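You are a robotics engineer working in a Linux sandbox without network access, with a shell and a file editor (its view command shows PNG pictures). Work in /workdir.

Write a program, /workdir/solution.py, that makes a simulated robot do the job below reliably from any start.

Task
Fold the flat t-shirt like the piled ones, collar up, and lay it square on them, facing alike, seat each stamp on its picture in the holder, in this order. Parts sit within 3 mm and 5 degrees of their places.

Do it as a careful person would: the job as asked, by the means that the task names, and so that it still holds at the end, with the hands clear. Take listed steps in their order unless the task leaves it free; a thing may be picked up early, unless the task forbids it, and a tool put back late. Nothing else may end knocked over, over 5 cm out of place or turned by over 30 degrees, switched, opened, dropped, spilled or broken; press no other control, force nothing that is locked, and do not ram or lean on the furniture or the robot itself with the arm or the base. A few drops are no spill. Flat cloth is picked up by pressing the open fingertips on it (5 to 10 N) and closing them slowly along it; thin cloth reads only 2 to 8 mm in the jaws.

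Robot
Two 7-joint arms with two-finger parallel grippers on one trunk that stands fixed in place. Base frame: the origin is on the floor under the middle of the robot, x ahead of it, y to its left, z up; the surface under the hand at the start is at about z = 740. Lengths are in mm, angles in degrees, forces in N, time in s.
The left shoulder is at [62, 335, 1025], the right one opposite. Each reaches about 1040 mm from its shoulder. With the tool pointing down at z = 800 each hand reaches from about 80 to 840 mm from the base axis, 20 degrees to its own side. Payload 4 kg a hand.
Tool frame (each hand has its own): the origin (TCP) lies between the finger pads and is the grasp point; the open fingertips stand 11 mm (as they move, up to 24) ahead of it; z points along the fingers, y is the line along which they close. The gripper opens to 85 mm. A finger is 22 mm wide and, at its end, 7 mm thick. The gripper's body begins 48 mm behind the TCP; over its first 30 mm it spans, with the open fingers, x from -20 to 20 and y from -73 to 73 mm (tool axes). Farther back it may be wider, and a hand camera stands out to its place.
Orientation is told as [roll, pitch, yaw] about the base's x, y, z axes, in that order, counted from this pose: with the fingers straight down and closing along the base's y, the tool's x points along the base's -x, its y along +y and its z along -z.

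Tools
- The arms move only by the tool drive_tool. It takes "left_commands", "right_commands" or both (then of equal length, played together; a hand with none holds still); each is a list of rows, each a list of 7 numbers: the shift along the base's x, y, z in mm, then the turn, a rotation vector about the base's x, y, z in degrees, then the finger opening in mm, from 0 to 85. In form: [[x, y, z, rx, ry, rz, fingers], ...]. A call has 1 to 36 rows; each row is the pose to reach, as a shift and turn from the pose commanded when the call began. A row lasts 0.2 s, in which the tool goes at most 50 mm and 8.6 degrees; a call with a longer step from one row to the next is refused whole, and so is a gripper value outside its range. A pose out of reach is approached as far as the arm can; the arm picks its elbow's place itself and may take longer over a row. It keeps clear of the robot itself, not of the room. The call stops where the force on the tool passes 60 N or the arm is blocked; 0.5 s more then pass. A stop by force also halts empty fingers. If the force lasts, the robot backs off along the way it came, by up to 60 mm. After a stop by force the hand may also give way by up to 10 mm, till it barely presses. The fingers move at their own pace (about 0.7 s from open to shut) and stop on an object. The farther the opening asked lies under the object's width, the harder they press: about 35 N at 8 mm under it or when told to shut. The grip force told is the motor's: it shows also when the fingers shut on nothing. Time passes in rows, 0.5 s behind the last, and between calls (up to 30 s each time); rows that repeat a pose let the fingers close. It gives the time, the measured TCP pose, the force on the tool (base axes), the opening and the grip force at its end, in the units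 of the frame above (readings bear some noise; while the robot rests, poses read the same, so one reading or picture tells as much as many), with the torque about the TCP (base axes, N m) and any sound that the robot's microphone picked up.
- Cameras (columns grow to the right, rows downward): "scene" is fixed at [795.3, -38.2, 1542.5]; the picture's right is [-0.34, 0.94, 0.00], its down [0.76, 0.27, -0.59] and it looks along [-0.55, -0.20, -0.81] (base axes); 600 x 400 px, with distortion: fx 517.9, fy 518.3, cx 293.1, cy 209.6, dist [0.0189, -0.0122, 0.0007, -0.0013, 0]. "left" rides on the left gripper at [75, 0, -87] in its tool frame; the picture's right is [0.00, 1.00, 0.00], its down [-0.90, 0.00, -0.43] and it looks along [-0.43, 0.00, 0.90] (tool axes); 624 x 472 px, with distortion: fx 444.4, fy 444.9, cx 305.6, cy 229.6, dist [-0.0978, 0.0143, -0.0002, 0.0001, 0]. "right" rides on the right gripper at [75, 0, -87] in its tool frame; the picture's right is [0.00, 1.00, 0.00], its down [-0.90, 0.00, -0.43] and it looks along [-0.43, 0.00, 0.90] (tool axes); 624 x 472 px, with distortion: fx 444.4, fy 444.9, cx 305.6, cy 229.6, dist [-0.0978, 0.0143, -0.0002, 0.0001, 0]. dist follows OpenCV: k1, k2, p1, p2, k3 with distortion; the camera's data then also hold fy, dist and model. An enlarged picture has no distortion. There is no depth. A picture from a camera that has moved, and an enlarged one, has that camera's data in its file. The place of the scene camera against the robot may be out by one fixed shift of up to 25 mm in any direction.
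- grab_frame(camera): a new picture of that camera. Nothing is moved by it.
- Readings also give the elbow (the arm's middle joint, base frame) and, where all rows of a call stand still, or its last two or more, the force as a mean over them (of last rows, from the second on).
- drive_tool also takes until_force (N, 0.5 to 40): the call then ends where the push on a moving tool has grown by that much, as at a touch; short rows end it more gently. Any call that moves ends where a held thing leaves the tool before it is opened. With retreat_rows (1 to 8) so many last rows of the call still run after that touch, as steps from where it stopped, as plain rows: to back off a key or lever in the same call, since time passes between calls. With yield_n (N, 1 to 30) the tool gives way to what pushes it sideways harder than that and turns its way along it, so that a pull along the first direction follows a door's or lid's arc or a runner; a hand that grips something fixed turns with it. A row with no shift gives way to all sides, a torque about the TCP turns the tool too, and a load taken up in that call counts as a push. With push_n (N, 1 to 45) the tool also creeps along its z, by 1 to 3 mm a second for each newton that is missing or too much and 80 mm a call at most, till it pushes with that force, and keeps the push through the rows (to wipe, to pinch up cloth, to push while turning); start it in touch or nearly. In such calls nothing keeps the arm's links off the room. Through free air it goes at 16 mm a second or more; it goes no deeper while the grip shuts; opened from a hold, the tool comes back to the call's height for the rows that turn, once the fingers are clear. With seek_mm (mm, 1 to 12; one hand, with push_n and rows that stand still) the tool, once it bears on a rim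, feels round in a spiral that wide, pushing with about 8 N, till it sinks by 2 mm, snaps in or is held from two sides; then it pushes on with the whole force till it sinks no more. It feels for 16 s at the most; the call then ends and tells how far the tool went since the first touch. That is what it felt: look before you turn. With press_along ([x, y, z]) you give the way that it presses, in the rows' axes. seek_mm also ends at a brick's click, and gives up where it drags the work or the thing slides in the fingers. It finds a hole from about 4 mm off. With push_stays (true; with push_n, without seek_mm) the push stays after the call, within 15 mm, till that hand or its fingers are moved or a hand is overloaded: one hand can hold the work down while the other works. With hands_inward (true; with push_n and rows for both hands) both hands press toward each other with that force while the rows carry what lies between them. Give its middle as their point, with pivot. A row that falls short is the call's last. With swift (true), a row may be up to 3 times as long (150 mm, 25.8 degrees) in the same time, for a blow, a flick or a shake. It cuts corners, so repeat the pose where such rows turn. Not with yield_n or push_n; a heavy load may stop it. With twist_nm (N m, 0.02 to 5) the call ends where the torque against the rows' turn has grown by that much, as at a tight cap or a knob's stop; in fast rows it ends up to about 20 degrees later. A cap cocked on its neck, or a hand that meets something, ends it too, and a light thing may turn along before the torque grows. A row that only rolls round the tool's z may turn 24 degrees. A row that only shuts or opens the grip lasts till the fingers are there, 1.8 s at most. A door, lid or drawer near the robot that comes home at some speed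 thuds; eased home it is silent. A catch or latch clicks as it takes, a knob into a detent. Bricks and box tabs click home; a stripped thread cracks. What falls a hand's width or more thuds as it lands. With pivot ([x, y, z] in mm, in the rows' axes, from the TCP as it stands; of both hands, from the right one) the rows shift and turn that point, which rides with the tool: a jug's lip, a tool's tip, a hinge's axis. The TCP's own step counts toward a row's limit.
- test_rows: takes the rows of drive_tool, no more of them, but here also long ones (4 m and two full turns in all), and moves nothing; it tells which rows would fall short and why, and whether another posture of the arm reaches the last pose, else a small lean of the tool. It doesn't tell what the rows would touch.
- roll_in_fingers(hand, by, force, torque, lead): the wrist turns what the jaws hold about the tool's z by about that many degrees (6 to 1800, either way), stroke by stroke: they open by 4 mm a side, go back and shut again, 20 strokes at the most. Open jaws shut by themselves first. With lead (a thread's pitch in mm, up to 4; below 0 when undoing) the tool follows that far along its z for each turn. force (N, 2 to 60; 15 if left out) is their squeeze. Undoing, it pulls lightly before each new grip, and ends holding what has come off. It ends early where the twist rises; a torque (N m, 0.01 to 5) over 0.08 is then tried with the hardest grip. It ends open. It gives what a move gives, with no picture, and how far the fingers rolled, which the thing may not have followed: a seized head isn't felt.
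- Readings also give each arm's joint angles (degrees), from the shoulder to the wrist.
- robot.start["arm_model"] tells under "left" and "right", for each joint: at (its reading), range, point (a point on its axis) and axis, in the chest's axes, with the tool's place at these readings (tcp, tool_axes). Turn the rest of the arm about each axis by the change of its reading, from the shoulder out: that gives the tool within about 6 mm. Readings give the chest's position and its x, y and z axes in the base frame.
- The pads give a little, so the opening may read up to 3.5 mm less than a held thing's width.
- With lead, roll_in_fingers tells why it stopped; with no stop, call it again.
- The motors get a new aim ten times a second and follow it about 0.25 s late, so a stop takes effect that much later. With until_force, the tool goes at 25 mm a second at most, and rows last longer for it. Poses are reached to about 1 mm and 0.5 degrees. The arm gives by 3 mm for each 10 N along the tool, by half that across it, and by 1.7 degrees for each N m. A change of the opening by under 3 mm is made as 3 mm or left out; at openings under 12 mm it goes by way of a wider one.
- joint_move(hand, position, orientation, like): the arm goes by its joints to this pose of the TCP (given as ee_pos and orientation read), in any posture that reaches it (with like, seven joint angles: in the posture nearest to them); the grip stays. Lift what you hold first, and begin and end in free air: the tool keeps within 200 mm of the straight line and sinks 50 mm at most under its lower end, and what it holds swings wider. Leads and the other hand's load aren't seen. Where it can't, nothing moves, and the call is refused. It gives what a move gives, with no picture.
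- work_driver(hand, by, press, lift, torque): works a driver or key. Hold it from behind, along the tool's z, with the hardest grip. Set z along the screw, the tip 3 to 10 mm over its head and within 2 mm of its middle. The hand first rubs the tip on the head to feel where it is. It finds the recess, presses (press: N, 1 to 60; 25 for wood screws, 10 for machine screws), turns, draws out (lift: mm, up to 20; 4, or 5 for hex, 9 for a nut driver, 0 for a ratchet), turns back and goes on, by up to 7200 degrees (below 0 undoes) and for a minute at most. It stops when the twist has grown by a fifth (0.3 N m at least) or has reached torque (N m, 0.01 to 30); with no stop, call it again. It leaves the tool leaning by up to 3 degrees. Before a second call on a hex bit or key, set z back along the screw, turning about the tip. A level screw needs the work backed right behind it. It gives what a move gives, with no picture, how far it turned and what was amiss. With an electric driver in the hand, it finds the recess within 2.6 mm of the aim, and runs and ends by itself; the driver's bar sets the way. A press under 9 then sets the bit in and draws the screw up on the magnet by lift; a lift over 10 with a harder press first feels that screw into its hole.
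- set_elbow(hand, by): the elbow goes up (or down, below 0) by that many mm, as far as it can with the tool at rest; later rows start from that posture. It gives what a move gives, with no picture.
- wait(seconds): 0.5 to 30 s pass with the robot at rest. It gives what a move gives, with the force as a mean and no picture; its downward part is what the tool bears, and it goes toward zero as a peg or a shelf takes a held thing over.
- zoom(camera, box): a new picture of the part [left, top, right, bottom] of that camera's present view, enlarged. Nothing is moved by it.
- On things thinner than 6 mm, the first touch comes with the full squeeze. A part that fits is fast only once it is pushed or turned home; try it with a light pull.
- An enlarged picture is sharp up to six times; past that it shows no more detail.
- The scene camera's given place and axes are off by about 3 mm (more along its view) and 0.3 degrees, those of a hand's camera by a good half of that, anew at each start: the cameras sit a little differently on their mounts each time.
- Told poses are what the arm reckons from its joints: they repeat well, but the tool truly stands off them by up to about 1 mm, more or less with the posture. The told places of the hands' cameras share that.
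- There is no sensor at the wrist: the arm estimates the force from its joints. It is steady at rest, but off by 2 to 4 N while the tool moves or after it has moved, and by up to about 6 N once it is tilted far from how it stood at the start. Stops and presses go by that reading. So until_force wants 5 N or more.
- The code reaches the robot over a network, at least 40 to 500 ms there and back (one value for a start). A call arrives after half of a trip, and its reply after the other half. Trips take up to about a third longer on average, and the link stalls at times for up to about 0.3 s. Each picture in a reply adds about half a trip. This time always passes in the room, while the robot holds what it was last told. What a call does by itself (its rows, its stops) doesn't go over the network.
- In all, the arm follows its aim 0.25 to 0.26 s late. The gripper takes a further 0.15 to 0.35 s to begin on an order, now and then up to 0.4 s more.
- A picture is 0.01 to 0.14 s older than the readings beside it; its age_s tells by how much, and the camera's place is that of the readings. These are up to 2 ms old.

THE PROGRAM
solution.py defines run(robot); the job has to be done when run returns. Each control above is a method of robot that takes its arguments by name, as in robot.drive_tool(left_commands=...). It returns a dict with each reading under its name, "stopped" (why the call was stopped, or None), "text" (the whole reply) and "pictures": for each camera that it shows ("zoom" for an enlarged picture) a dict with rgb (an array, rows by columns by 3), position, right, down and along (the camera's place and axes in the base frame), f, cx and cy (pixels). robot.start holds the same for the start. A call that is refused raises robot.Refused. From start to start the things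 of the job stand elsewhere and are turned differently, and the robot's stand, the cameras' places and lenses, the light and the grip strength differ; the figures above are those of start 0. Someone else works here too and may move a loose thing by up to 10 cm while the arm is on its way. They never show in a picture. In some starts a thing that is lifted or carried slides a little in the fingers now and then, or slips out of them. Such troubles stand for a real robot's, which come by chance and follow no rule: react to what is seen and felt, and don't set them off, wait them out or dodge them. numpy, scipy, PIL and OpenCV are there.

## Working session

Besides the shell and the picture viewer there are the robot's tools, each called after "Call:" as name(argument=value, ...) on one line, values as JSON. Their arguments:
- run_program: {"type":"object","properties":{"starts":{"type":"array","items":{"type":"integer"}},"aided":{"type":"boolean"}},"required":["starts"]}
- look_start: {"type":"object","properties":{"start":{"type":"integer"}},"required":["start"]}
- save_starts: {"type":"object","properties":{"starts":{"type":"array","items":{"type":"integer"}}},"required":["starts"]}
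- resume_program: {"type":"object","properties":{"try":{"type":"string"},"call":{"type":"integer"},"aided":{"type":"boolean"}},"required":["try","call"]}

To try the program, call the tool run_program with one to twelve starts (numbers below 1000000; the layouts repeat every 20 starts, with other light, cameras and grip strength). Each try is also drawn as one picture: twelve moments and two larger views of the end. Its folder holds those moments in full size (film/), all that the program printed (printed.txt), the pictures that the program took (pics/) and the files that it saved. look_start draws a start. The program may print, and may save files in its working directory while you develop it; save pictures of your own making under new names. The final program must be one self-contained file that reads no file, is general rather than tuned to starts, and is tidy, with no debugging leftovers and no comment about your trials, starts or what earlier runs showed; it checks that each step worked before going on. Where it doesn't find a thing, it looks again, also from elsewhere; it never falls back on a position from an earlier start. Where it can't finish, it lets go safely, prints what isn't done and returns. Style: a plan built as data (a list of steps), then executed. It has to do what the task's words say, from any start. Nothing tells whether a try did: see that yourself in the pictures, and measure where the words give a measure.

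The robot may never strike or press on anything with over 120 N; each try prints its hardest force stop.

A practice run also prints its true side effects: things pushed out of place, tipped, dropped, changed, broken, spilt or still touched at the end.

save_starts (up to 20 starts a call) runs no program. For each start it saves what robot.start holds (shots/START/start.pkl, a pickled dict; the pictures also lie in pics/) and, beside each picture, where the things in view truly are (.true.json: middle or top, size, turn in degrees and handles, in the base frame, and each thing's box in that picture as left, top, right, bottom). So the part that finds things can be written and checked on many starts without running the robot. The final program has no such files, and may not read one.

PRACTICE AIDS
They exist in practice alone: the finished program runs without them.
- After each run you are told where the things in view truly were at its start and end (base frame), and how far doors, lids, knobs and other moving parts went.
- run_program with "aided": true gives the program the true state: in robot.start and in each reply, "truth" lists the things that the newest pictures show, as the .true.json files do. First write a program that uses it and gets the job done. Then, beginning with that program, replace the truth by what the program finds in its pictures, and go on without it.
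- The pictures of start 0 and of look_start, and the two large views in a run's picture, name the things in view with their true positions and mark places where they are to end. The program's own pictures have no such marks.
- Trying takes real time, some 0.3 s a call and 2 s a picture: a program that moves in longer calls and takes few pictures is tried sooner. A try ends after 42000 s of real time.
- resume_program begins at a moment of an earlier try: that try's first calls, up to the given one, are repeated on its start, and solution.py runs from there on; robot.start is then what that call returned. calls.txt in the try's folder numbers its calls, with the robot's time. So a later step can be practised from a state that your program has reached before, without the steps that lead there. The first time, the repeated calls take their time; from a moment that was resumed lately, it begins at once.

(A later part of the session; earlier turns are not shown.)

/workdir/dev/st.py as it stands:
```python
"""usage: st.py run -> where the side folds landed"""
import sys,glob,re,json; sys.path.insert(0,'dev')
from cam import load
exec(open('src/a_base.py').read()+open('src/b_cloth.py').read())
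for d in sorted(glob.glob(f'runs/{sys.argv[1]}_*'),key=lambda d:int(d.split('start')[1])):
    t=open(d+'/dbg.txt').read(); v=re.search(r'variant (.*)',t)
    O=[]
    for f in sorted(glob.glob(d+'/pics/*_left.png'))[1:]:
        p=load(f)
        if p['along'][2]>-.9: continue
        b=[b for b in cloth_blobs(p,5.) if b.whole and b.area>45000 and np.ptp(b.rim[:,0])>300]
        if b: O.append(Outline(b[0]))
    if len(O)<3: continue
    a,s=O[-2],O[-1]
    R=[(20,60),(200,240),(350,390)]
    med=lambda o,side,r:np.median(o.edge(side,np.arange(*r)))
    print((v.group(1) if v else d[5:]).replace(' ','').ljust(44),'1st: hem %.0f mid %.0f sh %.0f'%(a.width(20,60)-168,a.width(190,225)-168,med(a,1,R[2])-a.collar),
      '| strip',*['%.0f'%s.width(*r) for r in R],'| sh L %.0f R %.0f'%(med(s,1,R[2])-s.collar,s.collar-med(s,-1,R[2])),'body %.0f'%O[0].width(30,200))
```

Call:
run_program(starts=[40,64,97,48,60,84,117,68,80,104,137,88], aided=true)

```text
start 40: the program ran to its end; ended at 244 s after 136 calls; force stops 0; side effects: none; picture: runs/022_start40/film.png
truly, at the start (base frame, mm): stamped yellow t-shirt middle [465.0, 134.0, 742.0], its own corners (two of the hem, then the upper outer ends) [[227.0, 291.0, 742.0], [240.0, -41.0, 742.0], [590.0, -113.0, 743.0], [570.0, 391.0, 743.0]], the middle of its top edge [668.0, 142.0, 742.0], 100% lying open; wooden coffee stamp middle [284.0, -156.0, 749.0], turned -69.0 degrees; wooden cup stamp middle [356.0, -164.0, 749.0], turned -75.0 degrees; wooden steam stamp middle [457.0, -136.0, 749.0], turned -107.0 degrees; blue stamp holder middle [560.0, -350.0, 747.0], turned -90.0 degrees; folded yellow t-shirt middle [352.0, -352.0, 771.0], turned -93.0 degrees; folded yellow t-shirt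 middle [362.0, -353.0, 750.0], turned -96.0 degrees; brown ink cube middle [670.0, -400.0, 749.0], turned -90.0 degrees
truly, at the end (base frame, mm): stamped yellow t-shirt middle [347.0, -345.0, 797.0], its own corners (two of the hem, then the upper outer ends) [[445.0, -315.0, 791.0], [438.0, -368.0, 800.0], [392.0, -293.0, 805.0], [390.0, -363.0, 793.0]], the middle of its top edge [456.0, -347.0, 783.0], 27% lying open; wooden coffee stamp middle [561.0, -351.0, 757.0], turned -90.0 degrees; wooden cup stamp middle [560.0, -412.0, 757.0], turned -90.0 degrees; wooden steam stamp middle [560.0, -288.0, 757.0], turned -90.0 degrees; folded yellow t-shirt middle [352.0, -352.0, 771.0], turned -94.0 degrees; folded yellow t-shirt middle [362.0, -353.0, 750.0], turned -96.0 degrees; blue stamp holder middle [560.0, -350.0, 747.0], turned -90.0 degrees; brown ink cube middle [670.0, -400.0, 749.0], turned -90.0 degrees
laid shirt: edges within 12 mm and size within 9 mm of the pile's, collar 1 mm off its middle

start 64: the program ran to its end; ended at 286 s after 153 calls; force stops 0; side effects: none; picture: runs/022_start64/film.png
truly, at the start (base frame, mm): stamped yellow t-shirt middle [490.0, 140.0, 742.0], its own corners (two of the hem, then the upper outer ends) [[258.0, 306.0, 742.0], [259.0, -27.0, 742.0], [606.0, -112.0, 743.0], [604.0, 393.0, 743.0]], the middle of its top edge [693.0, 141.0, 742.0], 100% lying open; wooden coffee stamp middle [259.0, -128.0, 749.0], turned -92.0 degrees; wooden cup stamp middle [373.0, -185.0, 749.0], turned -91.0 degrees; wooden steam stamp middle [453.0, -160.0, 749.0], turned -83.0 degrees; blue stamp holder middle [560.0, -350.0, 747.0], turned -90.0 degrees; folded yellow t-shirt middle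 [359.0, -355.0, 771.0], turned -84.0 degrees; folded yellow t-shirt middle [371.0, -347.0, 750.0], turned -87.0 degrees; brown ink cube middle [670.0, -400.0, 749.0], turned -90.0 degrees
truly, at the end (base frame, mm): stamped yellow t-shirt middle [354.0, -358.0, 795.0], its own corners (two of the hem, then the upper outer ends) [[453.0, -298.0, 786.0], [471.0, -401.0, 785.0], [375.0, -294.0, 796.0], [403.0, -385.0, 797.0]], the middle of its top edge [467.0, -354.0, 784.0], 27% lying open; wooden coffee stamp middle [560.0, -350.0, 757.0], turned -90.0 degrees; wooden cup stamp middle [561.0, -413.0, 757.0], turned -91.0 degrees; wooden steam stamp middle [561.0, -288.0, 757.0], turned -90.0 degrees; folded yellow t-shirt middle [359.0, -355.0, 771.0], turned -84.0 degrees; folded yellow t-shirt middle [371.0, -347.0, 750.0], turned -87.0 degrees; blue stamp holder middle [561.0, -350.0, 747.0], turned -90.0 degrees; brown ink cube middle [670.0, -400.0, 749.0], turned -90.0 degrees
laid shirt: edges within 8 mm and size within 10 mm of the pile's, collar 5 mm off its middle
trying again: a move ended early: stopped in row 13 (right hand): the held thing left the tool; the commanded pose is now the measured one

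start 97: the program ran to its end; ended at 264 s after 134 calls; force stops 0; side effects: none; picture: runs/022_start97/film.png
truly, at the start (base frame, mm): stamped yellow t-shirt middle [539.0, 114.0, 742.0], its own corners (two of the hem, then the upper outer ends) [[306.0, 279.0, 742.0], [309.0, -54.0, 742.0], [656.0, -137.0, 743.0], [652.0, 367.0, 743.0]], the middle of its top edge [742.0, 115.0, 742.0], 100% lying open; wooden coffee stamp middle [343.0, -136.0, 749.0], turned -94.0 degrees; wooden cup stamp middle [422.0, -149.0, 749.0], turned -99.0 degrees; wooden steam stamp middle [521.0, -195.0, 749.0], turned -83.0 degrees; folded yellow t-shirt middle [465.0, -352.0, 771.0], turned -91.0 degrees; folded yellow t-shirt middle [475.0, -350.0, 750.0], turned -94.0 degrees; blue stamp holder middle [660.0, -350.0, 747.0], turned -90.0 degrees; brown ink cube middle [770.0, -400.0, 749.0], turned -90.0 degrees
truly, at the end (base frame, mm): stamped yellow t-shirt middle [463.0, -354.0, 797.0], its own corners (two of the hem, then the upper outer ends) [[552.0, -340.0, 792.0], [551.0, -380.0, 793.0], [513.0, -325.0, 802.0], [510.0, -374.0, 791.0]], the middle of its top edge [570.0, -352.0, 783.0], 26% lying open; wooden coffee stamp middle [660.0, -350.0, 757.0], turned -90.0 degrees; wooden cup stamp middle [660.0, -412.0, 757.0], turned -90.0 degrees; wooden steam stamp middle [660.0, -288.0, 757.0], turned -90.0 degrees; folded yellow t-shirt middle [465.0, -352.0, 771.0], turned -91.0 degrees; folded yellow t-shirt middle [475.0, -350.0, 750.0], turned -94.0 degrees; blue stamp holder middle [660.0, -350.0, 747.0], turned -90.0 degrees
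laid shirt: edges within 8 mm and size within 11 mm of the pile's, collar 1 mm off its middle

start 48: the program ran to its end; ended at 265 s after 145 calls; force stops 0; side effects: none; picture: runs/022_start48/film.png
truly, at the start (base frame, mm): stamped yellow t-shirt middle [481.0, 70.0, 742.0], its own corners (two of the hem, then the upper outer ends) [[249.0, 237.0, 742.0], [250.0, -96.0, 742.0], [596.0, -182.0, 743.0], [596.0, 323.0, 743.0]], the middle of its top edge [684.0, 70.0, 742.0], 100% lying open; wooden coffee stamp middle [246.0, -189.0, 749.0], turned -91.0 degrees; wooden cup stamp middle [349.0, -174.0, 749.0], turned -61.0 degrees; wooden steam stamp middle [450.0, -151.0, 749.0], turned -95.0 degrees; folded yellow t-shirt middle [358.0, -347.0, 771.0], turned -94.0 degrees; folded yellow t-shirt middle [368.0, -348.0, 750.0], turned -97.0 degrees; blue stamp holder middle [560.0, -350.0, 747.0], turned -90.0 degrees; brown ink cube middle [670.0, -400.0, 749.0], turned -90.0 degrees
truly, at the end (base frame, mm): stamped yellow t-shirt middle [358.0, -344.0, 796.0], its own corners (two of the hem, then the upper outer ends) [[454.0, -319.0, 790.0], [421.0, -369.0, 796.0], [412.0, -298.0, 807.0], [387.0, -379.0, 796.0]], the middle of its top edge [475.0, -347.0, 779.0], 28% lying open; wooden coffee stamp middle [560.0, -350.0, 757.0], turned -90.0 degrees; wooden cup stamp middle [561.0, -411.0, 757.0], turned -90.0 degrees; wooden steam stamp middle [561.0, -288.0, 757.0], turned -90.0 degrees; folded yellow t-shirt middle [358.0, -347.0, 771.0], turned -94.0 degrees; folded yellow t-shirt middle [368.0, -348.0, 750.0], turned -97.0 degrees; blue stamp holder middle [560.0, -350.0, 747.0], turned -90.0 degrees; brown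 ink cube middle [670.0, -400.0, 749.0], turned -90.0 degrees
laid shirt: edges within 15 mm and size within 15 mm of the pile's, collar 3 mm off its middle

start 60: the program ran to its end; ended at 310 s after 168 calls; force stops 0; side effects: none; picture: runs/022_start60/film.png
truly, at the start (base frame, mm): stamped yellow t-shirt middle [465.0, 134.0, 742.0], its own corners (two of the hem, then the upper outer ends) [[227.0, 291.0, 742.0], [240.0, -41.0, 742.0], [590.0, -113.0, 743.0], [569.0, 391.0, 743.0]], the middle of its top edge [668.0, 143.0, 742.0], 100% lying open; wooden coffee stamp middle [284.0, -156.0, 749.0], turned -69.0 degrees; wooden cup stamp middle [356.0, -164.0, 749.0], turned -75.0 degrees; wooden steam stamp middle [457.0, -136.0, 749.0], turned -107.0 degrees; blue stamp holder middle [560.0, -350.0, 747.0], turned -90.0 degrees; brown ink cube middle [670.0, -400.0, 749.0], turned -90.0 degrees; folded yellow t-shirt middle [352.0, -352.0, 771.0], turned -93.0 degrees; folded yellow t-shirt middle [362.0, -353.0, 750.0], turned -96.0 degrees
truly, at the end (base frame, mm): stamped yellow t-shirt middle [346.0, -353.0, 795.0], its own corners (two of the hem, then the upper outer ends) [[440.0, -333.0, 789.0], [448.0, -381.0, 790.0], [414.0, -311.0, 802.0], [381.0, -391.0, 792.0]], the middle of its top edge [454.0, -354.0, 785.0], 28% lying open; wooden coffee stamp middle [560.0, -350.0, 757.0], turned -90.0 degrees; wooden cup stamp middle [560.0, -412.0, 757.0], turned -90.0 degrees; wooden steam stamp middle [560.0, -288.0, 757.0], turned -90.0 degrees; folded yellow t-shirt middle [352.0, -352.0, 771.0], turned -93.0 degrees; folded yellow t-shirt middle [362.0, -353.0, 750.0], turned -96.0 degrees; blue stamp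 holder middle [560.0, -350.0, 747.0], turned -90.0 degrees; brown ink cube middle [670.0, -400.0, 749.0], turned -90.0 degrees
laid shirt: edges within 11 mm and size within 22 mm of the pile's, collar 2 mm off its middle
trying again: a move ended early: stopped in row 7 (right hand): the held thing left the tool; the commanded pose is now the measured one
trying again: a move ended early: stopped in row 5 (right hand): the held thing left the tool; the commanded pose is now the measured one

start 84: the program ran to its end; ended at 237 s after 136 calls; force stops 0; side effects: none; picture: runs/022_start84/film.png
truly, at the start (base frame, mm): stamped yellow t-shirt middle [490.0, 140.0, 742.0], its own corners (two of the hem, then the upper outer ends) [[258.0, 306.0, 742.0], [259.0, -27.0, 742.0], [606.0, -112.0, 743.0], [604.0, 393.0, 743.0]], the middle of its top edge [693.0, 141.0, 742.0], 100% lying open; wooden coffee stamp middle [259.0, -128.0, 749.0], turned -92.0 degrees; wooden cup stamp middle [373.0, -185.0, 749.0], turned -91.0 degrees; wooden steam stamp middle [453.0, -160.0, 749.0], turned -83.0 degrees; blue stamp holder middle [560.0, -350.0, 747.0], turned -90.0 degrees; folded yellow t-shirt middle [359.0, -355.0, 771.0], turned -84.0 degrees; folded yellow t-shirt middle [371.0, -347.0, 750.0], turned -87.0 degrees; brown ink cube middle [670.0, -400.0, 749.0], turned -90.0 degrees
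truly, at the end (base frame, mm): stamped yellow t-shirt middle [356.0, -354.0, 795.0], its own corners (two of the hem, then the upper outer ends) [[446.0, -270.0, 787.0], [472.0, -393.0, 791.0], [388.0, -294.0, 803.0], [402.0, -375.0, 789.0]], the middle of its top edge [467.0, -357.0, 785.0], 27% lying open; wooden coffee stamp middle [561.0, -351.0, 757.0], turned -90.0 degrees; wooden cup stamp middle [560.0, -412.0, 757.0], turned -90.0 degrees; wooden steam stamp middle [560.0, -288.0, 757.0], turned -90.0 degrees; folded yellow t-shirt middle [359.0, -355.0, 771.0], turned -84.0 degrees; folded yellow t-shirt middle [371.0, -347.0, 750.0], turned -87.0 degrees; blue stamp holder middle [561.0, -350.0, 747.0], turned -90.0 degrees; brown ink cube middle [670.0, -400.0, 749.0], turned -90.0 degrees
laid shirt: edges within 12 mm and size within 21 mm of the pile's, collar 14 mm off its middle

start 117: the program ran to its end; ended at 237 s after 134 calls; force stops 0; side effects: none; picture: runs/022_start117/film.png
truly, at the start (base frame, mm): stamped yellow t-shirt middle [539.0, 114.0, 742.0], its own corners (two of the hem, then the upper outer ends) [[306.0, 279.0, 742.0], [309.0, -54.0, 742.0], [656.0, -137.0, 743.0], [652.0, 367.0, 743.0]], the middle of its top edge [742.0, 116.0, 742.0], 100% lying open; wooden coffee stamp middle [344.0, -136.0, 749.0], turned -94.0 degrees; wooden cup stamp middle [423.0, -149.0, 749.0], turned -99.0 degrees; wooden steam stamp middle [521.0, -194.0, 749.0], turned -83.0 degrees; folded yellow t-shirt middle [465.0, -352.0, 771.0], turned -91.0 degrees; folded yellow t-shirt middle [475.0, -350.0, 750.0], turned -94.0 degrees; blue stamp holder middle [660.0, -350.0, 747.0], turned -90.0 degrees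; brown ink cube middle [770.0, -400.0, 749.0], turned -90.0 degrees
truly, at the end (base frame, mm): stamped yellow t-shirt middle [457.0, -348.0, 797.0], its own corners (two of the hem, then the upper outer ends) [[570.0, -294.0, 795.0], [555.0, -363.0, 795.0], [495.0, -297.0, 808.0], [493.0, -349.0, 791.0]], the middle of its top edge [570.0, -354.0, 787.0], 27% lying open; wooden coffee stamp middle [660.0, -351.0, 757.0], turned -90.0 degrees; wooden cup stamp middle [660.0, -412.0, 757.0], turned -90.0 degrees; wooden steam stamp middle [660.0, -289.0, 757.0], turned -90.0 degrees; folded yellow t-shirt middle [465.0, -352.0, 771.0], turned -91.0 degrees; folded yellow t-shirt middle [475.0, -350.0, 750.0], turned -94.0 degrees; blue stamp holder middle [660.0, -350.0, 747.0], turned -90.0 degrees
laid shirt: edges within 4 mm and size within 8 mm of the pile's, collar 0 mm off its middle

start 68: the program ran to its end; ended at 284 s after 163 calls; force stops 0; side effects: none; picture: runs/022_start68/film.png
truly, at the start (base frame, mm): stamped yellow t-shirt middle [481.0, 70.0, 742.0], its own corners (two of the hem, then the upper outer ends) [[250.0, 237.0, 742.0], [250.0, -96.0, 742.0], [596.0, -182.0, 743.0], [596.0, 322.0, 743.0]], the middle of its top edge [684.0, 70.0, 742.0], 100% lying open; wooden coffee stamp middle [246.0, -189.0, 749.0], turned -91.0 degrees; wooden cup stamp middle [349.0, -174.0, 749.0], turned -61.0 degrees; wooden steam stamp middle [450.0, -151.0, 749.0], turned -95.0 degrees; folded yellow t-shirt middle [358.0, -347.0, 771.0], turned -94.0 degrees; blue stamp holder middle [560.0, -350.0, 747.0], turned -90.0 degrees; folded yellow t-shirt middle [368.0, -348.0, 750.0], turned -97.0 degrees; brown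 ink cube middle [670.0, -400.0, 749.0], turned -90.0 degrees
truly, at the end (base frame, mm): stamped yellow t-shirt middle [358.0, -348.0, 798.0], its own corners (two of the hem, then the upper outer ends) [[451.0, -293.0, 785.0], [452.0, -372.0, 792.0], [414.0, -299.0, 804.0], [408.0, -386.0, 802.0]], the middle of its top edge [471.0, -368.0, 782.0], 28% lying open; wooden coffee stamp middle [560.0, -350.0, 757.0], turned -90.0 degrees; wooden cup stamp middle [561.0, -412.0, 757.0], turned -90.0 degrees; wooden steam stamp middle [560.0, -288.0, 757.0], turned -90.0 degrees; folded yellow t-shirt middle [358.0, -347.0, 771.0], turned -94.0 degrees; folded yellow t-shirt middle [368.0, -348.0, 750.0], turned -97.0 degrees; blue stamp holder middle [561.0, -350.0, 747.0], turned -90.0 degrees; brown ink cube middle [670.0, -400.0, 749.0], turned -90.0 degrees
laid shirt: edges within 12 mm and size within 16 mm of the pile's, collar 9 mm off its middle
trying again: a move ended early: stopped in row 5 (right hand): the held thing left the tool; the commanded pose is now the measured one

start 80: the program ran to its end; ended at 307 s after 164 calls; force stops 0; side effects: none; picture: runs/022_start80/film.png
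truly, at the start (base frame, mm): stamped yellow t-shirt middle [465.0, 134.0, 742.0], its own corners (two of the hem, then the upper outer ends) [[227.0, 291.0, 742.0], [240.0, -41.0, 742.0], [590.0, -113.0, 743.0], [569.0, 391.0, 743.0]], the middle of its top edge [668.0, 143.0, 742.0], 100% lying open; wooden coffee stamp middle [284.0, -156.0, 749.0], turned -69.0 degrees; wooden cup stamp middle [356.0, -164.0, 749.0], turned -75.0 degrees; wooden steam stamp middle [457.0, -136.0, 749.0], turned -107.0 degrees; blue stamp holder middle [560.0, -350.0, 747.0], turned -90.0 degrees; brown ink cube middle [670.0, -400.0, 749.0], turned -90.0 degrees; folded yellow t-shirt middle [352.0, -352.0, 771.0], turned -93.0 degrees; folded yellow t-shirt middle [362.0, -353.0, 750.0], turned -96.0 degrees
truly, at the end (base frame, mm): stamped yellow t-shirt middle [348.0, -351.0, 795.0], its own corners (two of the hem, then the upper outer ends) [[462.0, -316.0, 792.0], [456.0, -402.0, 789.0], [408.0, -307.0, 795.0], [380.0, -350.0, 787.0]], the middle of its top edge [457.0, -347.0, 797.0], 25% lying open; wooden coffee stamp middle [561.0, -350.0, 757.0], turned -90.0 degrees; wooden cup stamp middle [560.0, -412.0, 757.0], turned -90.0 degrees; wooden steam stamp middle [560.0, -288.0, 757.0], turned -90.0 degrees; folded yellow t-shirt middle [352.0, -352.0, 771.0], turned -93.0 degrees; folded yellow t-shirt middle [362.0, -353.0, 750.0], turned -96.0 degrees; blue stamp holder middle [560.0, -350.0, 747.0], turned -90.0 degrees; brown ink cube middle [670.0, -400.0, 749.0], turned -90.0 degrees
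laid shirt: edges within 6 mm and size within 12 mm of the pile's, collar 10 mm off its middle
trying again: a move ended early: stopped in row 6 (right hand): the held thing left the tool; the commanded pose is now the measured one
trying again: a move ended early: stopped in row 5 (right hand): the held thing left the tool; the commanded pose is now the measured one

start 104: the program ran to its end; ended at 236 s after 136 calls; force stops 0; side effects: none; picture: runs/022_start104/film.png
truly, at the start (base frame, mm): stamped yellow t-shirt middle [490.0, 140.0, 742.0], its own corners (two of the hem, then the upper outer ends) [[258.0, 306.0, 742.0], [259.0, -27.0, 742.0], [606.0, -112.0, 743.0], [604.0, 393.0, 743.0]], the middle of its top edge [693.0, 141.0, 742.0], 100% lying open; wooden coffee stamp middle [259.0, -128.0, 749.0], turned -92.0 degrees; wooden cup stamp middle [374.0, -185.0, 749.0], turned -91.0 degrees; wooden steam stamp middle [454.0, -160.0, 749.0], turned -83.0 degrees; folded yellow t-shirt middle [359.0, -355.0, 771.0], turned -84.0 degrees; folded yellow t-shirt middle [371.0, -347.0, 750.0], turned -87.0 degrees; blue stamp holder middle [560.0, -350.0, 747.0], turned -90.0 degrees; brown ink cube middle [670.0, -400.0, 749.0], turned -90.0 degrees
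truly, at the end (base frame, mm): stamped yellow t-shirt middle [357.0, -352.0, 796.0], its own corners (two of the hem, then the upper outer ends) [[456.0, -300.0, 789.0], [468.0, -385.0, 790.0], [377.0, -300.0, 795.0], [400.0, -384.0, 789.0]], the middle of its top edge [469.0, -345.0, 784.0], 26% lying open; wooden coffee stamp middle [561.0, -349.0, 757.0], turned -91.0 degrees; wooden cup stamp middle [561.0, -412.0, 757.0], turned -90.0 degrees; wooden steam stamp middle [560.0, -288.0, 757.0], turned -90.0 degrees; folded yellow t-shirt middle [359.0, -355.0, 771.0], turned -84.0 degrees; folded yellow t-shirt middle [371.0, -347.0, 750.0], turned -87.0 degrees; blue stamp holder middle [560.0, -350.0, 747.0], turned -90.0 degrees; brown ink cube middle [670.0, -400.0, 749.0], turned -90.0 degrees
laid shirt: edges within 8 mm and size within 8 mm of the pile's, collar 2 mm off its middle

start 137: the program ran to its end; ended at 232 s after 108 calls; force stops 0; side effects: none; picture: runs/022_start137/film.png
truly, at the start (base frame, mm): stamped yellow t-shirt middle [539.0, 114.0, 742.0], its own corners (two of the hem, then the upper outer ends) [[306.0, 279.0, 742.0], [309.0, -54.0, 742.0], [656.0, -137.0, 743.0], [652.0, 367.0, 743.0]], the middle of its top edge [742.0, 116.0, 742.0], 100% lying open; wooden coffee stamp middle [344.0, -136.0, 749.0], turned -94.0 degrees; wooden cup stamp middle [423.0, -149.0, 749.0], turned -99.0 degrees; wooden steam stamp middle [521.0, -194.0, 749.0], turned -83.0 degrees; folded yellow t-shirt middle [465.0, -352.0, 771.0], turned -91.0 degrees; folded yellow t-shirt middle [475.0, -350.0, 750.0], turned -94.0 degrees; blue stamp holder middle [660.0, -350.0, 747.0], turned -90.0 degrees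; brown ink cube middle [770.0, -400.0, 749.0], turned -90.0 degrees
truly, at the end (base frame, mm): stamped yellow t-shirt middle [461.0, -350.0, 796.0], its own corners (two of the hem, then the upper outer ends) [[561.0, -282.0, 792.0], [571.0, -372.0, 791.0], [489.0, -286.0, 800.0], [494.0, -410.0, 794.0]], the middle of its top edge [573.0, -341.0, 786.0], 25% lying open; wooden coffee stamp middle [344.0, -136.0, 749.0], turned -94.0 degrees; wooden cup stamp middle [662.0, -460.0, 758.0], turned 90.0 degrees; wooden steam stamp middle [521.0, -194.0, 749.0], turned -83.0 degrees
laid shirt: edges within 14 mm and size within 20 mm of the pile's, collar 5 mm off its middle
trying again: the fingers missed the stamp
trying again: a move ended early: stopped in row 21 (right hand): the held thing left the tool; the commanded pose is now the measured one
stopped, since a stamp is not to be seen
not done: seat the stamp of the right pocket; seat the stamp of the middle pocket; seat the stamp of the left pocket; take the hands clear

start 88: the program ran to its end; ended at 254 s after 143 calls; force stops 0; side effects: none; picture: runs/022_start88/film.png
truly, at the start (base frame, mm): stamped yellow t-shirt middle [481.0, 70.0, 742.0], its own corners (two of the hem, then the upper outer ends) [[249.0, 237.0, 742.0], [250.0, -96.0, 742.0], [596.0, -182.0, 743.0], [596.0, 323.0, 743.0]], the middle of its top edge [684.0, 70.0, 742.0], 100% lying open; wooden coffee stamp middle [246.0, -189.0, 749.0], turned -91.0 degrees; wooden cup stamp middle [349.0, -174.0, 749.0], turned -61.0 degrees; wooden steam stamp middle [450.0, -151.0, 749.0], turned -95.0 degrees; folded yellow t-shirt middle [358.0, -347.0, 771.0], turned -94.0 degrees; folded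 yellow t-shirt middle [368.0, -348.0, 750.0], turned -97.0 degrees; blue stamp holder middle [560.0, -350.0, 747.0], turned -90.0 degrees; brown ink cube middle [670.0, -400.0, 749.0], turned -90.0 degrees
truly, at the end (base frame, mm): stamped yellow t-shirt middle [352.0, -341.0, 795.0], its own corners (two of the hem, then the upper outer ends) [[454.0, -313.0, 790.0], [465.0, -398.0, 786.0], [388.0, -280.0, 808.0], [384.0, -371.0, 787.0]], the middle of its top edge [465.0, -345.0, 785.0], 27% lying open; wooden coffee stamp middle [560.0, -350.0, 757.0], turned -90.0 degrees; wooden cup stamp middle [559.0, -412.0, 757.0], turned -90.0 degrees; wooden steam stamp middle [560.0, -287.0, 757.0], turned -90.0 degrees; folded yellow t-shirt middle [358.0, -347.0, 771.0], turned -94.0 degrees; folded yellow t-shirt middle [368.0, -348.0, 750.0], turned -97.0 degrees; blue stamp holder middle [560.0, -350.0, 747.0], turned -90.0 degrees; brown ink cube middle [670.0, -400.0, 749.0], turned -90.0 degrees
laid shirt: edges within 9 mm and size within 12 mm of the pile's, collar 1 mm off its middle
```

```bash
cd /workdir; python3 dev/sum.py 022; python3 dev/st.py 022; python3 dev/ev.py 022 4; sed -n '/find_hol/,$p' runs/022_start137/dbg.txt | cut -c1-200; ls runs/022_start137/pics | tail -32 | grep png | tr '\n' ' '
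```

```text
40H                                      7.6 8.0 | L 86 99 104 R 89 89 89 | u -1..235 W 194 fill 0.87 | 819 42 -11 61 -9 11
48H                                      8.0 8.0 | L 88 96 100 R 91 93 94 | u 1..242 W 195 fill 0.88 | 818 35 -17 53 -30 9
60I                                      8.0 7.7 | L 86 96 103 R 93 99 103 | u -0..235 W 206 fill 0.84 | 820 25 -22 45 -37 5
64H                                      6.5 7.6 | L 83 88 95 R 91 96 100 | u -2..234 W 195 fill 0.87 | 818 48 -57 59 -34 -9
68I                                      7.7 8.0 | L 83 90 98 R 92 98 101 | u -2..240 W 199 fill 0.85 | 819 61 -18 52 -35 -12
80J                                      9.9 8.8 | L 85 89 99 R 85 94 98 | u 5..231 W 196 fill 0.85 | 821 43 -43 49 4 12
84I                                      8.4 7.2 | L 86 95 103 R 91 96 101 | u 2..234 W 204 fill 0.85 | 820 75 -50 56 -26 -14
88J                                      9.2 8.8 | L 84 96 100 R 85 87 93 | u -2..235 W 193 fill 0.83 | 824 37 -47 66 -25 6
97H                                      7.0 8.0 | L 83 92 100 R 90 92 94 | u 5..233 W 194 fill 0.86 | 824 16 -24 30 -19 4
104J                                     7.8 8.1 | L 83 88 98 R 81 88 90 | u 0..236 W 188 fill 0.86 | 820 45 -41 52 -33 -1
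117I                                     8.5 7.2 | L 90 90 94 R 90 94 93 | u -2..230 W 189 fill 0.90 | 823 59 -11 54 2 -1
137J                                     7.2 8.1 | L 82 90 97 R 87 85 84 | u -5..241 W 184 fill 0.82 | 822 72 -18 66 -58 13
40H                                          1st: hem 86 mid 84 sh 88 | strip 179 179 176 | sh L 86 R 90 body 330
48H                                          1st: hem 77 mid 78 sh 86 | strip 180 179 173 | sh L 84 R 89 body 330
60I                                          1st: hem 84 mid 89 sh 96 | strip 173 179 179 | sh L 88 R 90 body 329
64H                                          1st: hem 85 mid 85 sh 90 | strip 177 171 158 | sh L 77 R 81 body 331
68I                                          1st: hem 86 mid 88 sh 93 | strip 179 172 173 | sh L 89 R 82 body 329
80J                                          1st: hem 73 mid 78 sh 85 | strip 169 169 168 | sh L 80 R 89 body 328
84I                                          1st: hem 88 mid 90 sh 93 | strip 190 176 175 | sh L 93 R 82 body 331
88J                                          1st: hem 80 mid 86 sh 91 | strip 173 171 170 | sh L 88 R 82 body 329
97H                                          1st: hem 78 mid 77 sh 85 | strip 175 170 166 | sh L 82 R 84 body 330
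104J                                         1st: hem 73 mid 76 sh 81 | strip 173 162 156 | sh L 78 R 78 body 326
117I                                         1st: hem 75 mid 80 sh 89 | strip 183 181 179 | sh L 87 R 91 body 327
137J                                         1st: hem 83 mid 86 sh 90 | strip 170 159 160 | sh L 78 R 82 body 331
  #find_hol t152 w1359 r 651 -329 896 F 1 -0 -0 op 85.3 E 302 -219 1351 j7 17 
  #find_sta t155 w1362 r 501 -164 994 F 1 0 -0 op 85.3 E 135 -218 1424 j7 -11 
  #hover t162 w1368 r 425 -150 811 F 0 1 0 op 57.1 E 232 -200 1386 j7 69 
measure [ 421.5 -150.5   18.    -8.5   -0.1    0.1] 0.99
  #hover t165 w1371 r 660 -412 802 F 1 0 1 op 57.1 E 393 -332 1282 j7 108 
measure [ 659.1 -413.4    6.6    0.1    0.1    0. ] 0.99
  #hover t169 w1374 r 421 -150 812 F 1 1 1 op 57.1 E 228 -199 1388 j7 69 
measure [ 421.6 -150.6   17.8   -8.5   -0.1    0. ] 0.99
grasp [ 422. -150.   19.   -9.    0.    0.] True
  #grip_sta t170 w1376 r 422 -150 775 F 1 1 1 op 57.1 E 254 -189 1371 j7 71 
  #grip_sta t172 w1377 r 421 -150 746 F 1 -0 1 op 57.1 E 273 -178 1354 j7 73 
  #grip_sta t174 w1378 r 421 -151 746 F 0 0 0 op 36.5 E 273 -178 1355 j7 74 
  #set_down t175 w1378 r 421 -151 746 F 1 0 0 op 57.1 E 273 -178 1355 j7 74 
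  #set_down t176 w1379 r 422 -150 791 F 2 -0 0 op 57.1 E 242 -192 1378 j7 71 
  #hover t177 w1380 r 422 -150 812 F -0 0 0 op 57.1 E 228 -199 1388 j7 69 
measure None 0.68
  #find_sta t181 w1382 r 502 -164 995 F 1 0 -1 op 85.3 E 132 -211 1422 j7 -9 
  #hover t187 w1390 r 515 -120 812 F 0 -0 -0 op 57.1 E 280 -172 1347 j7 68 
measure [ 512.4 -121.    17.8  -11.3   -0.     0.1] 0.99
  #hover t191 w1392 r 659 -413 800 F 0 1 0 op 57.1 E 394 -333 1281 j7 108 
measure [ 659.2 -413.1    6.6    0.2    0.2    0.2] 0.99
  #hover t195 w1396 r 512 -120 813 F 1 1 1 op 57.1 E 277 -171 1348 j7 68 
measure [ 512.4 -121.    17.7  -11.4    0.     0. ] 0.99
grasp [ 513. -120.   19.  -11.    0.    0.] True
  #grip_sta t196 w1397 r 513 -120 775 F 0 0 -0 op 57.1 E 296 -163 1331 j7 69 
  #grip_sta t198 w1399 r 512 -121 746 F 0 1 0 op 57.1 E 309 -156 1316 j7 71 
  #grip_sta t200 w1400 r 512 -121 746 F 0 1 1 op 44.7 E 309 -157 1317 j7 71 
  #carry_st t206 w1406 r 660 -413 781 F -0 1 1 op 33.9 E 398 -341 1275 j7 108 stopped in row 21 (right hand): the held thing left the tool; the commanded pose is now the measured one
  #set_down t207 w1407 r 660 -413 782 F -0 1 1 op 56.8 E 398 -340 1275 j7 108 
  #set_down t208 w1408 r 660 -413 826 F 1 -0 -1 op 56.8 E 384 -341 1294 j7 107 
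  #hover t212 w1409 r 513 -121 812 F 1 1 0 op 56.8 E 280 -178 1350 j7 66 
measure None 0.66
  #find_sta t215 w1412 r 503 -164 995 F 1 1 -1 op 84.7 E 135 -217 1423 j7 -10 
  #find_sta t219 w1418 r 702 -164 994 F 0 1 -1 op 84.7 E 313 -177 1324 j7 -1 
  #find_sta t222 w1422 r 703 -294 996 F 1 1 -0 op 84.7 E 319 -234 1343 j7 13 
  #find_sta t226 w1425 r 423 -134 994 F -0 0 0 op 84.7 E 86 -262 1439 j7 -29 
  #find_sta t228 w1429 r 503 5 995 F 1 1 -1 op 84.7 E 152 -130 1383 j7 -27 
  #find_sta t232 w1432 r 722 6 995 F 2 -0 0 op 84.7 E 393 -141 1199 j7 -27 
087_right.png 090_right.png 092_right.png 100_right.png 102_right.png 105_right.png 107_right.png 109_right.png 114_right.png 120_right.png 122_right.png 124_right.png 126_right.png 129_right.png 131_right.png 133_right.png 
```

View /workdir/dev/m.jpg

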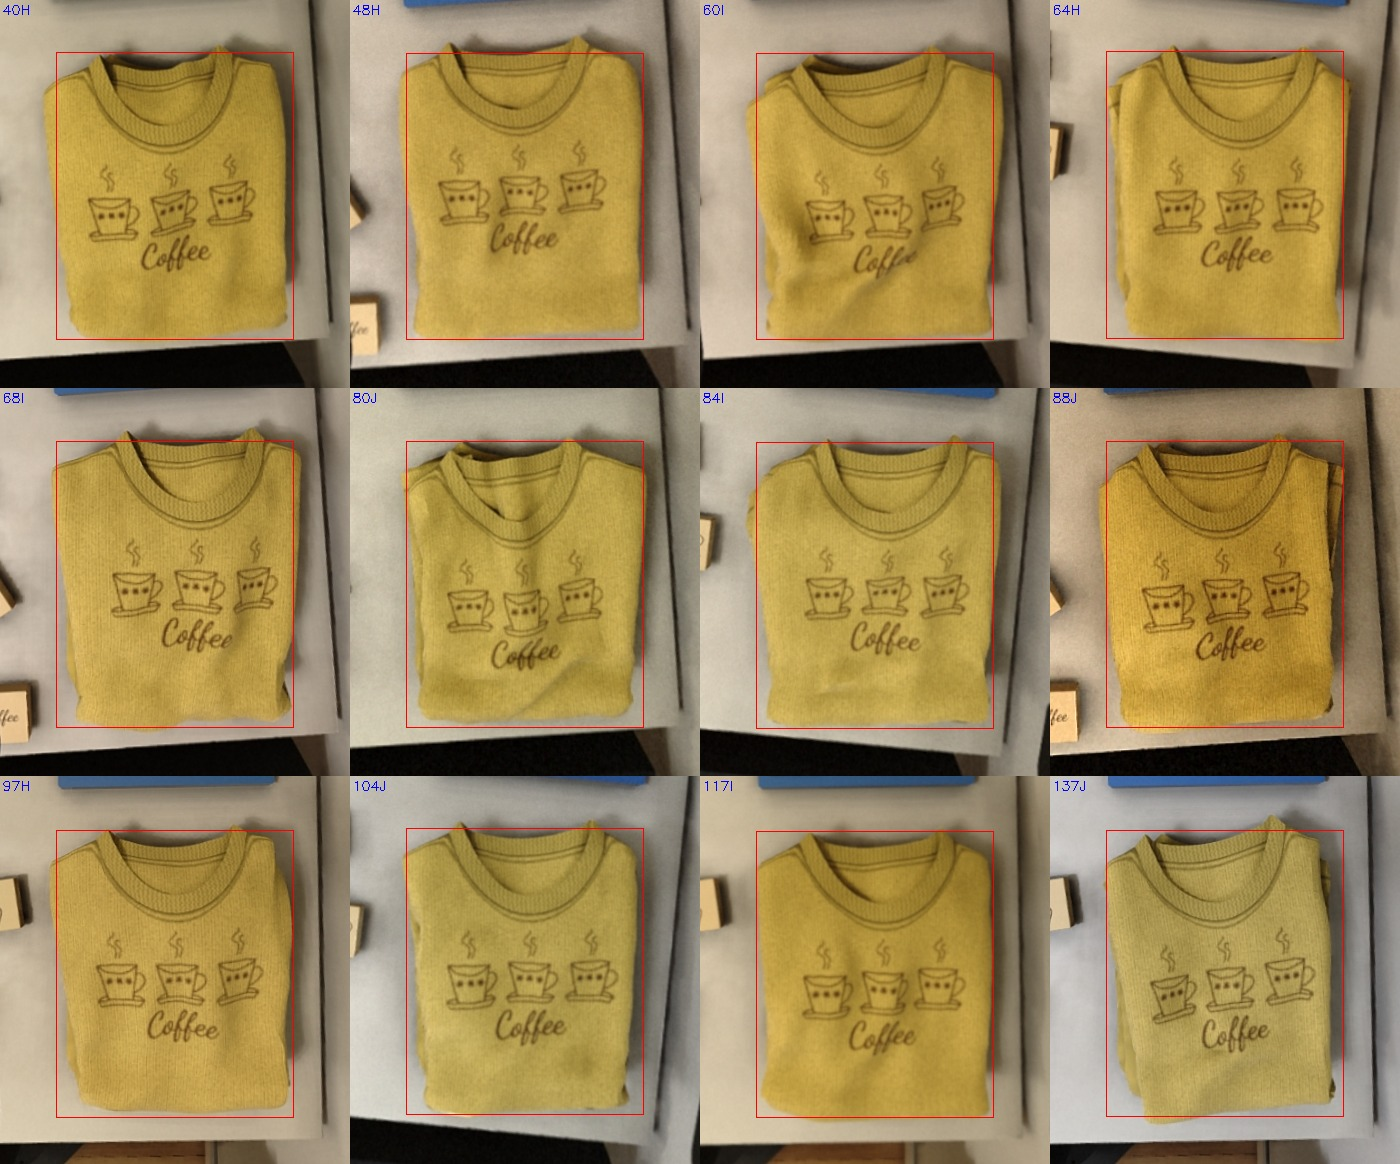

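```bash
cd /workdir; ls; ls dev src; wc -l src/*; cat build.sh
```

```text
__pycache__
build.sh
dev
pics
runs
shots
solution.py
src
start0
dev:
c_stamps_old.txt
cam.py
chk_tuck.py
dbg.py
e1.py
e2.py
e3.py
e4.py
ev.py
kin.py
lib0.py
m.jpg
m2.jpg
m_left.jpg
m_right.jpg
m_scene.jpg
mont.py
prof.py
src_020
st.py
strips.py
sum.py
t1.py
t2.py
t3.py
t4.py
t5.py
t6.py
v.py
x.py

src:
a_base.py
b_cloth.py
c_stamps.py
z_plan.py
  285 src/a_base.py
  286 src/b_cloth.py
  460 src/c_stamps.py
   44 src/z_plan.py
 1075 total
#!/bin/sh
cd /workdir; cat src/*.py > solution.py; for f in "$@"; do cat dev/$f >> solution.py; done; python3 -m py_compile solution.py
```

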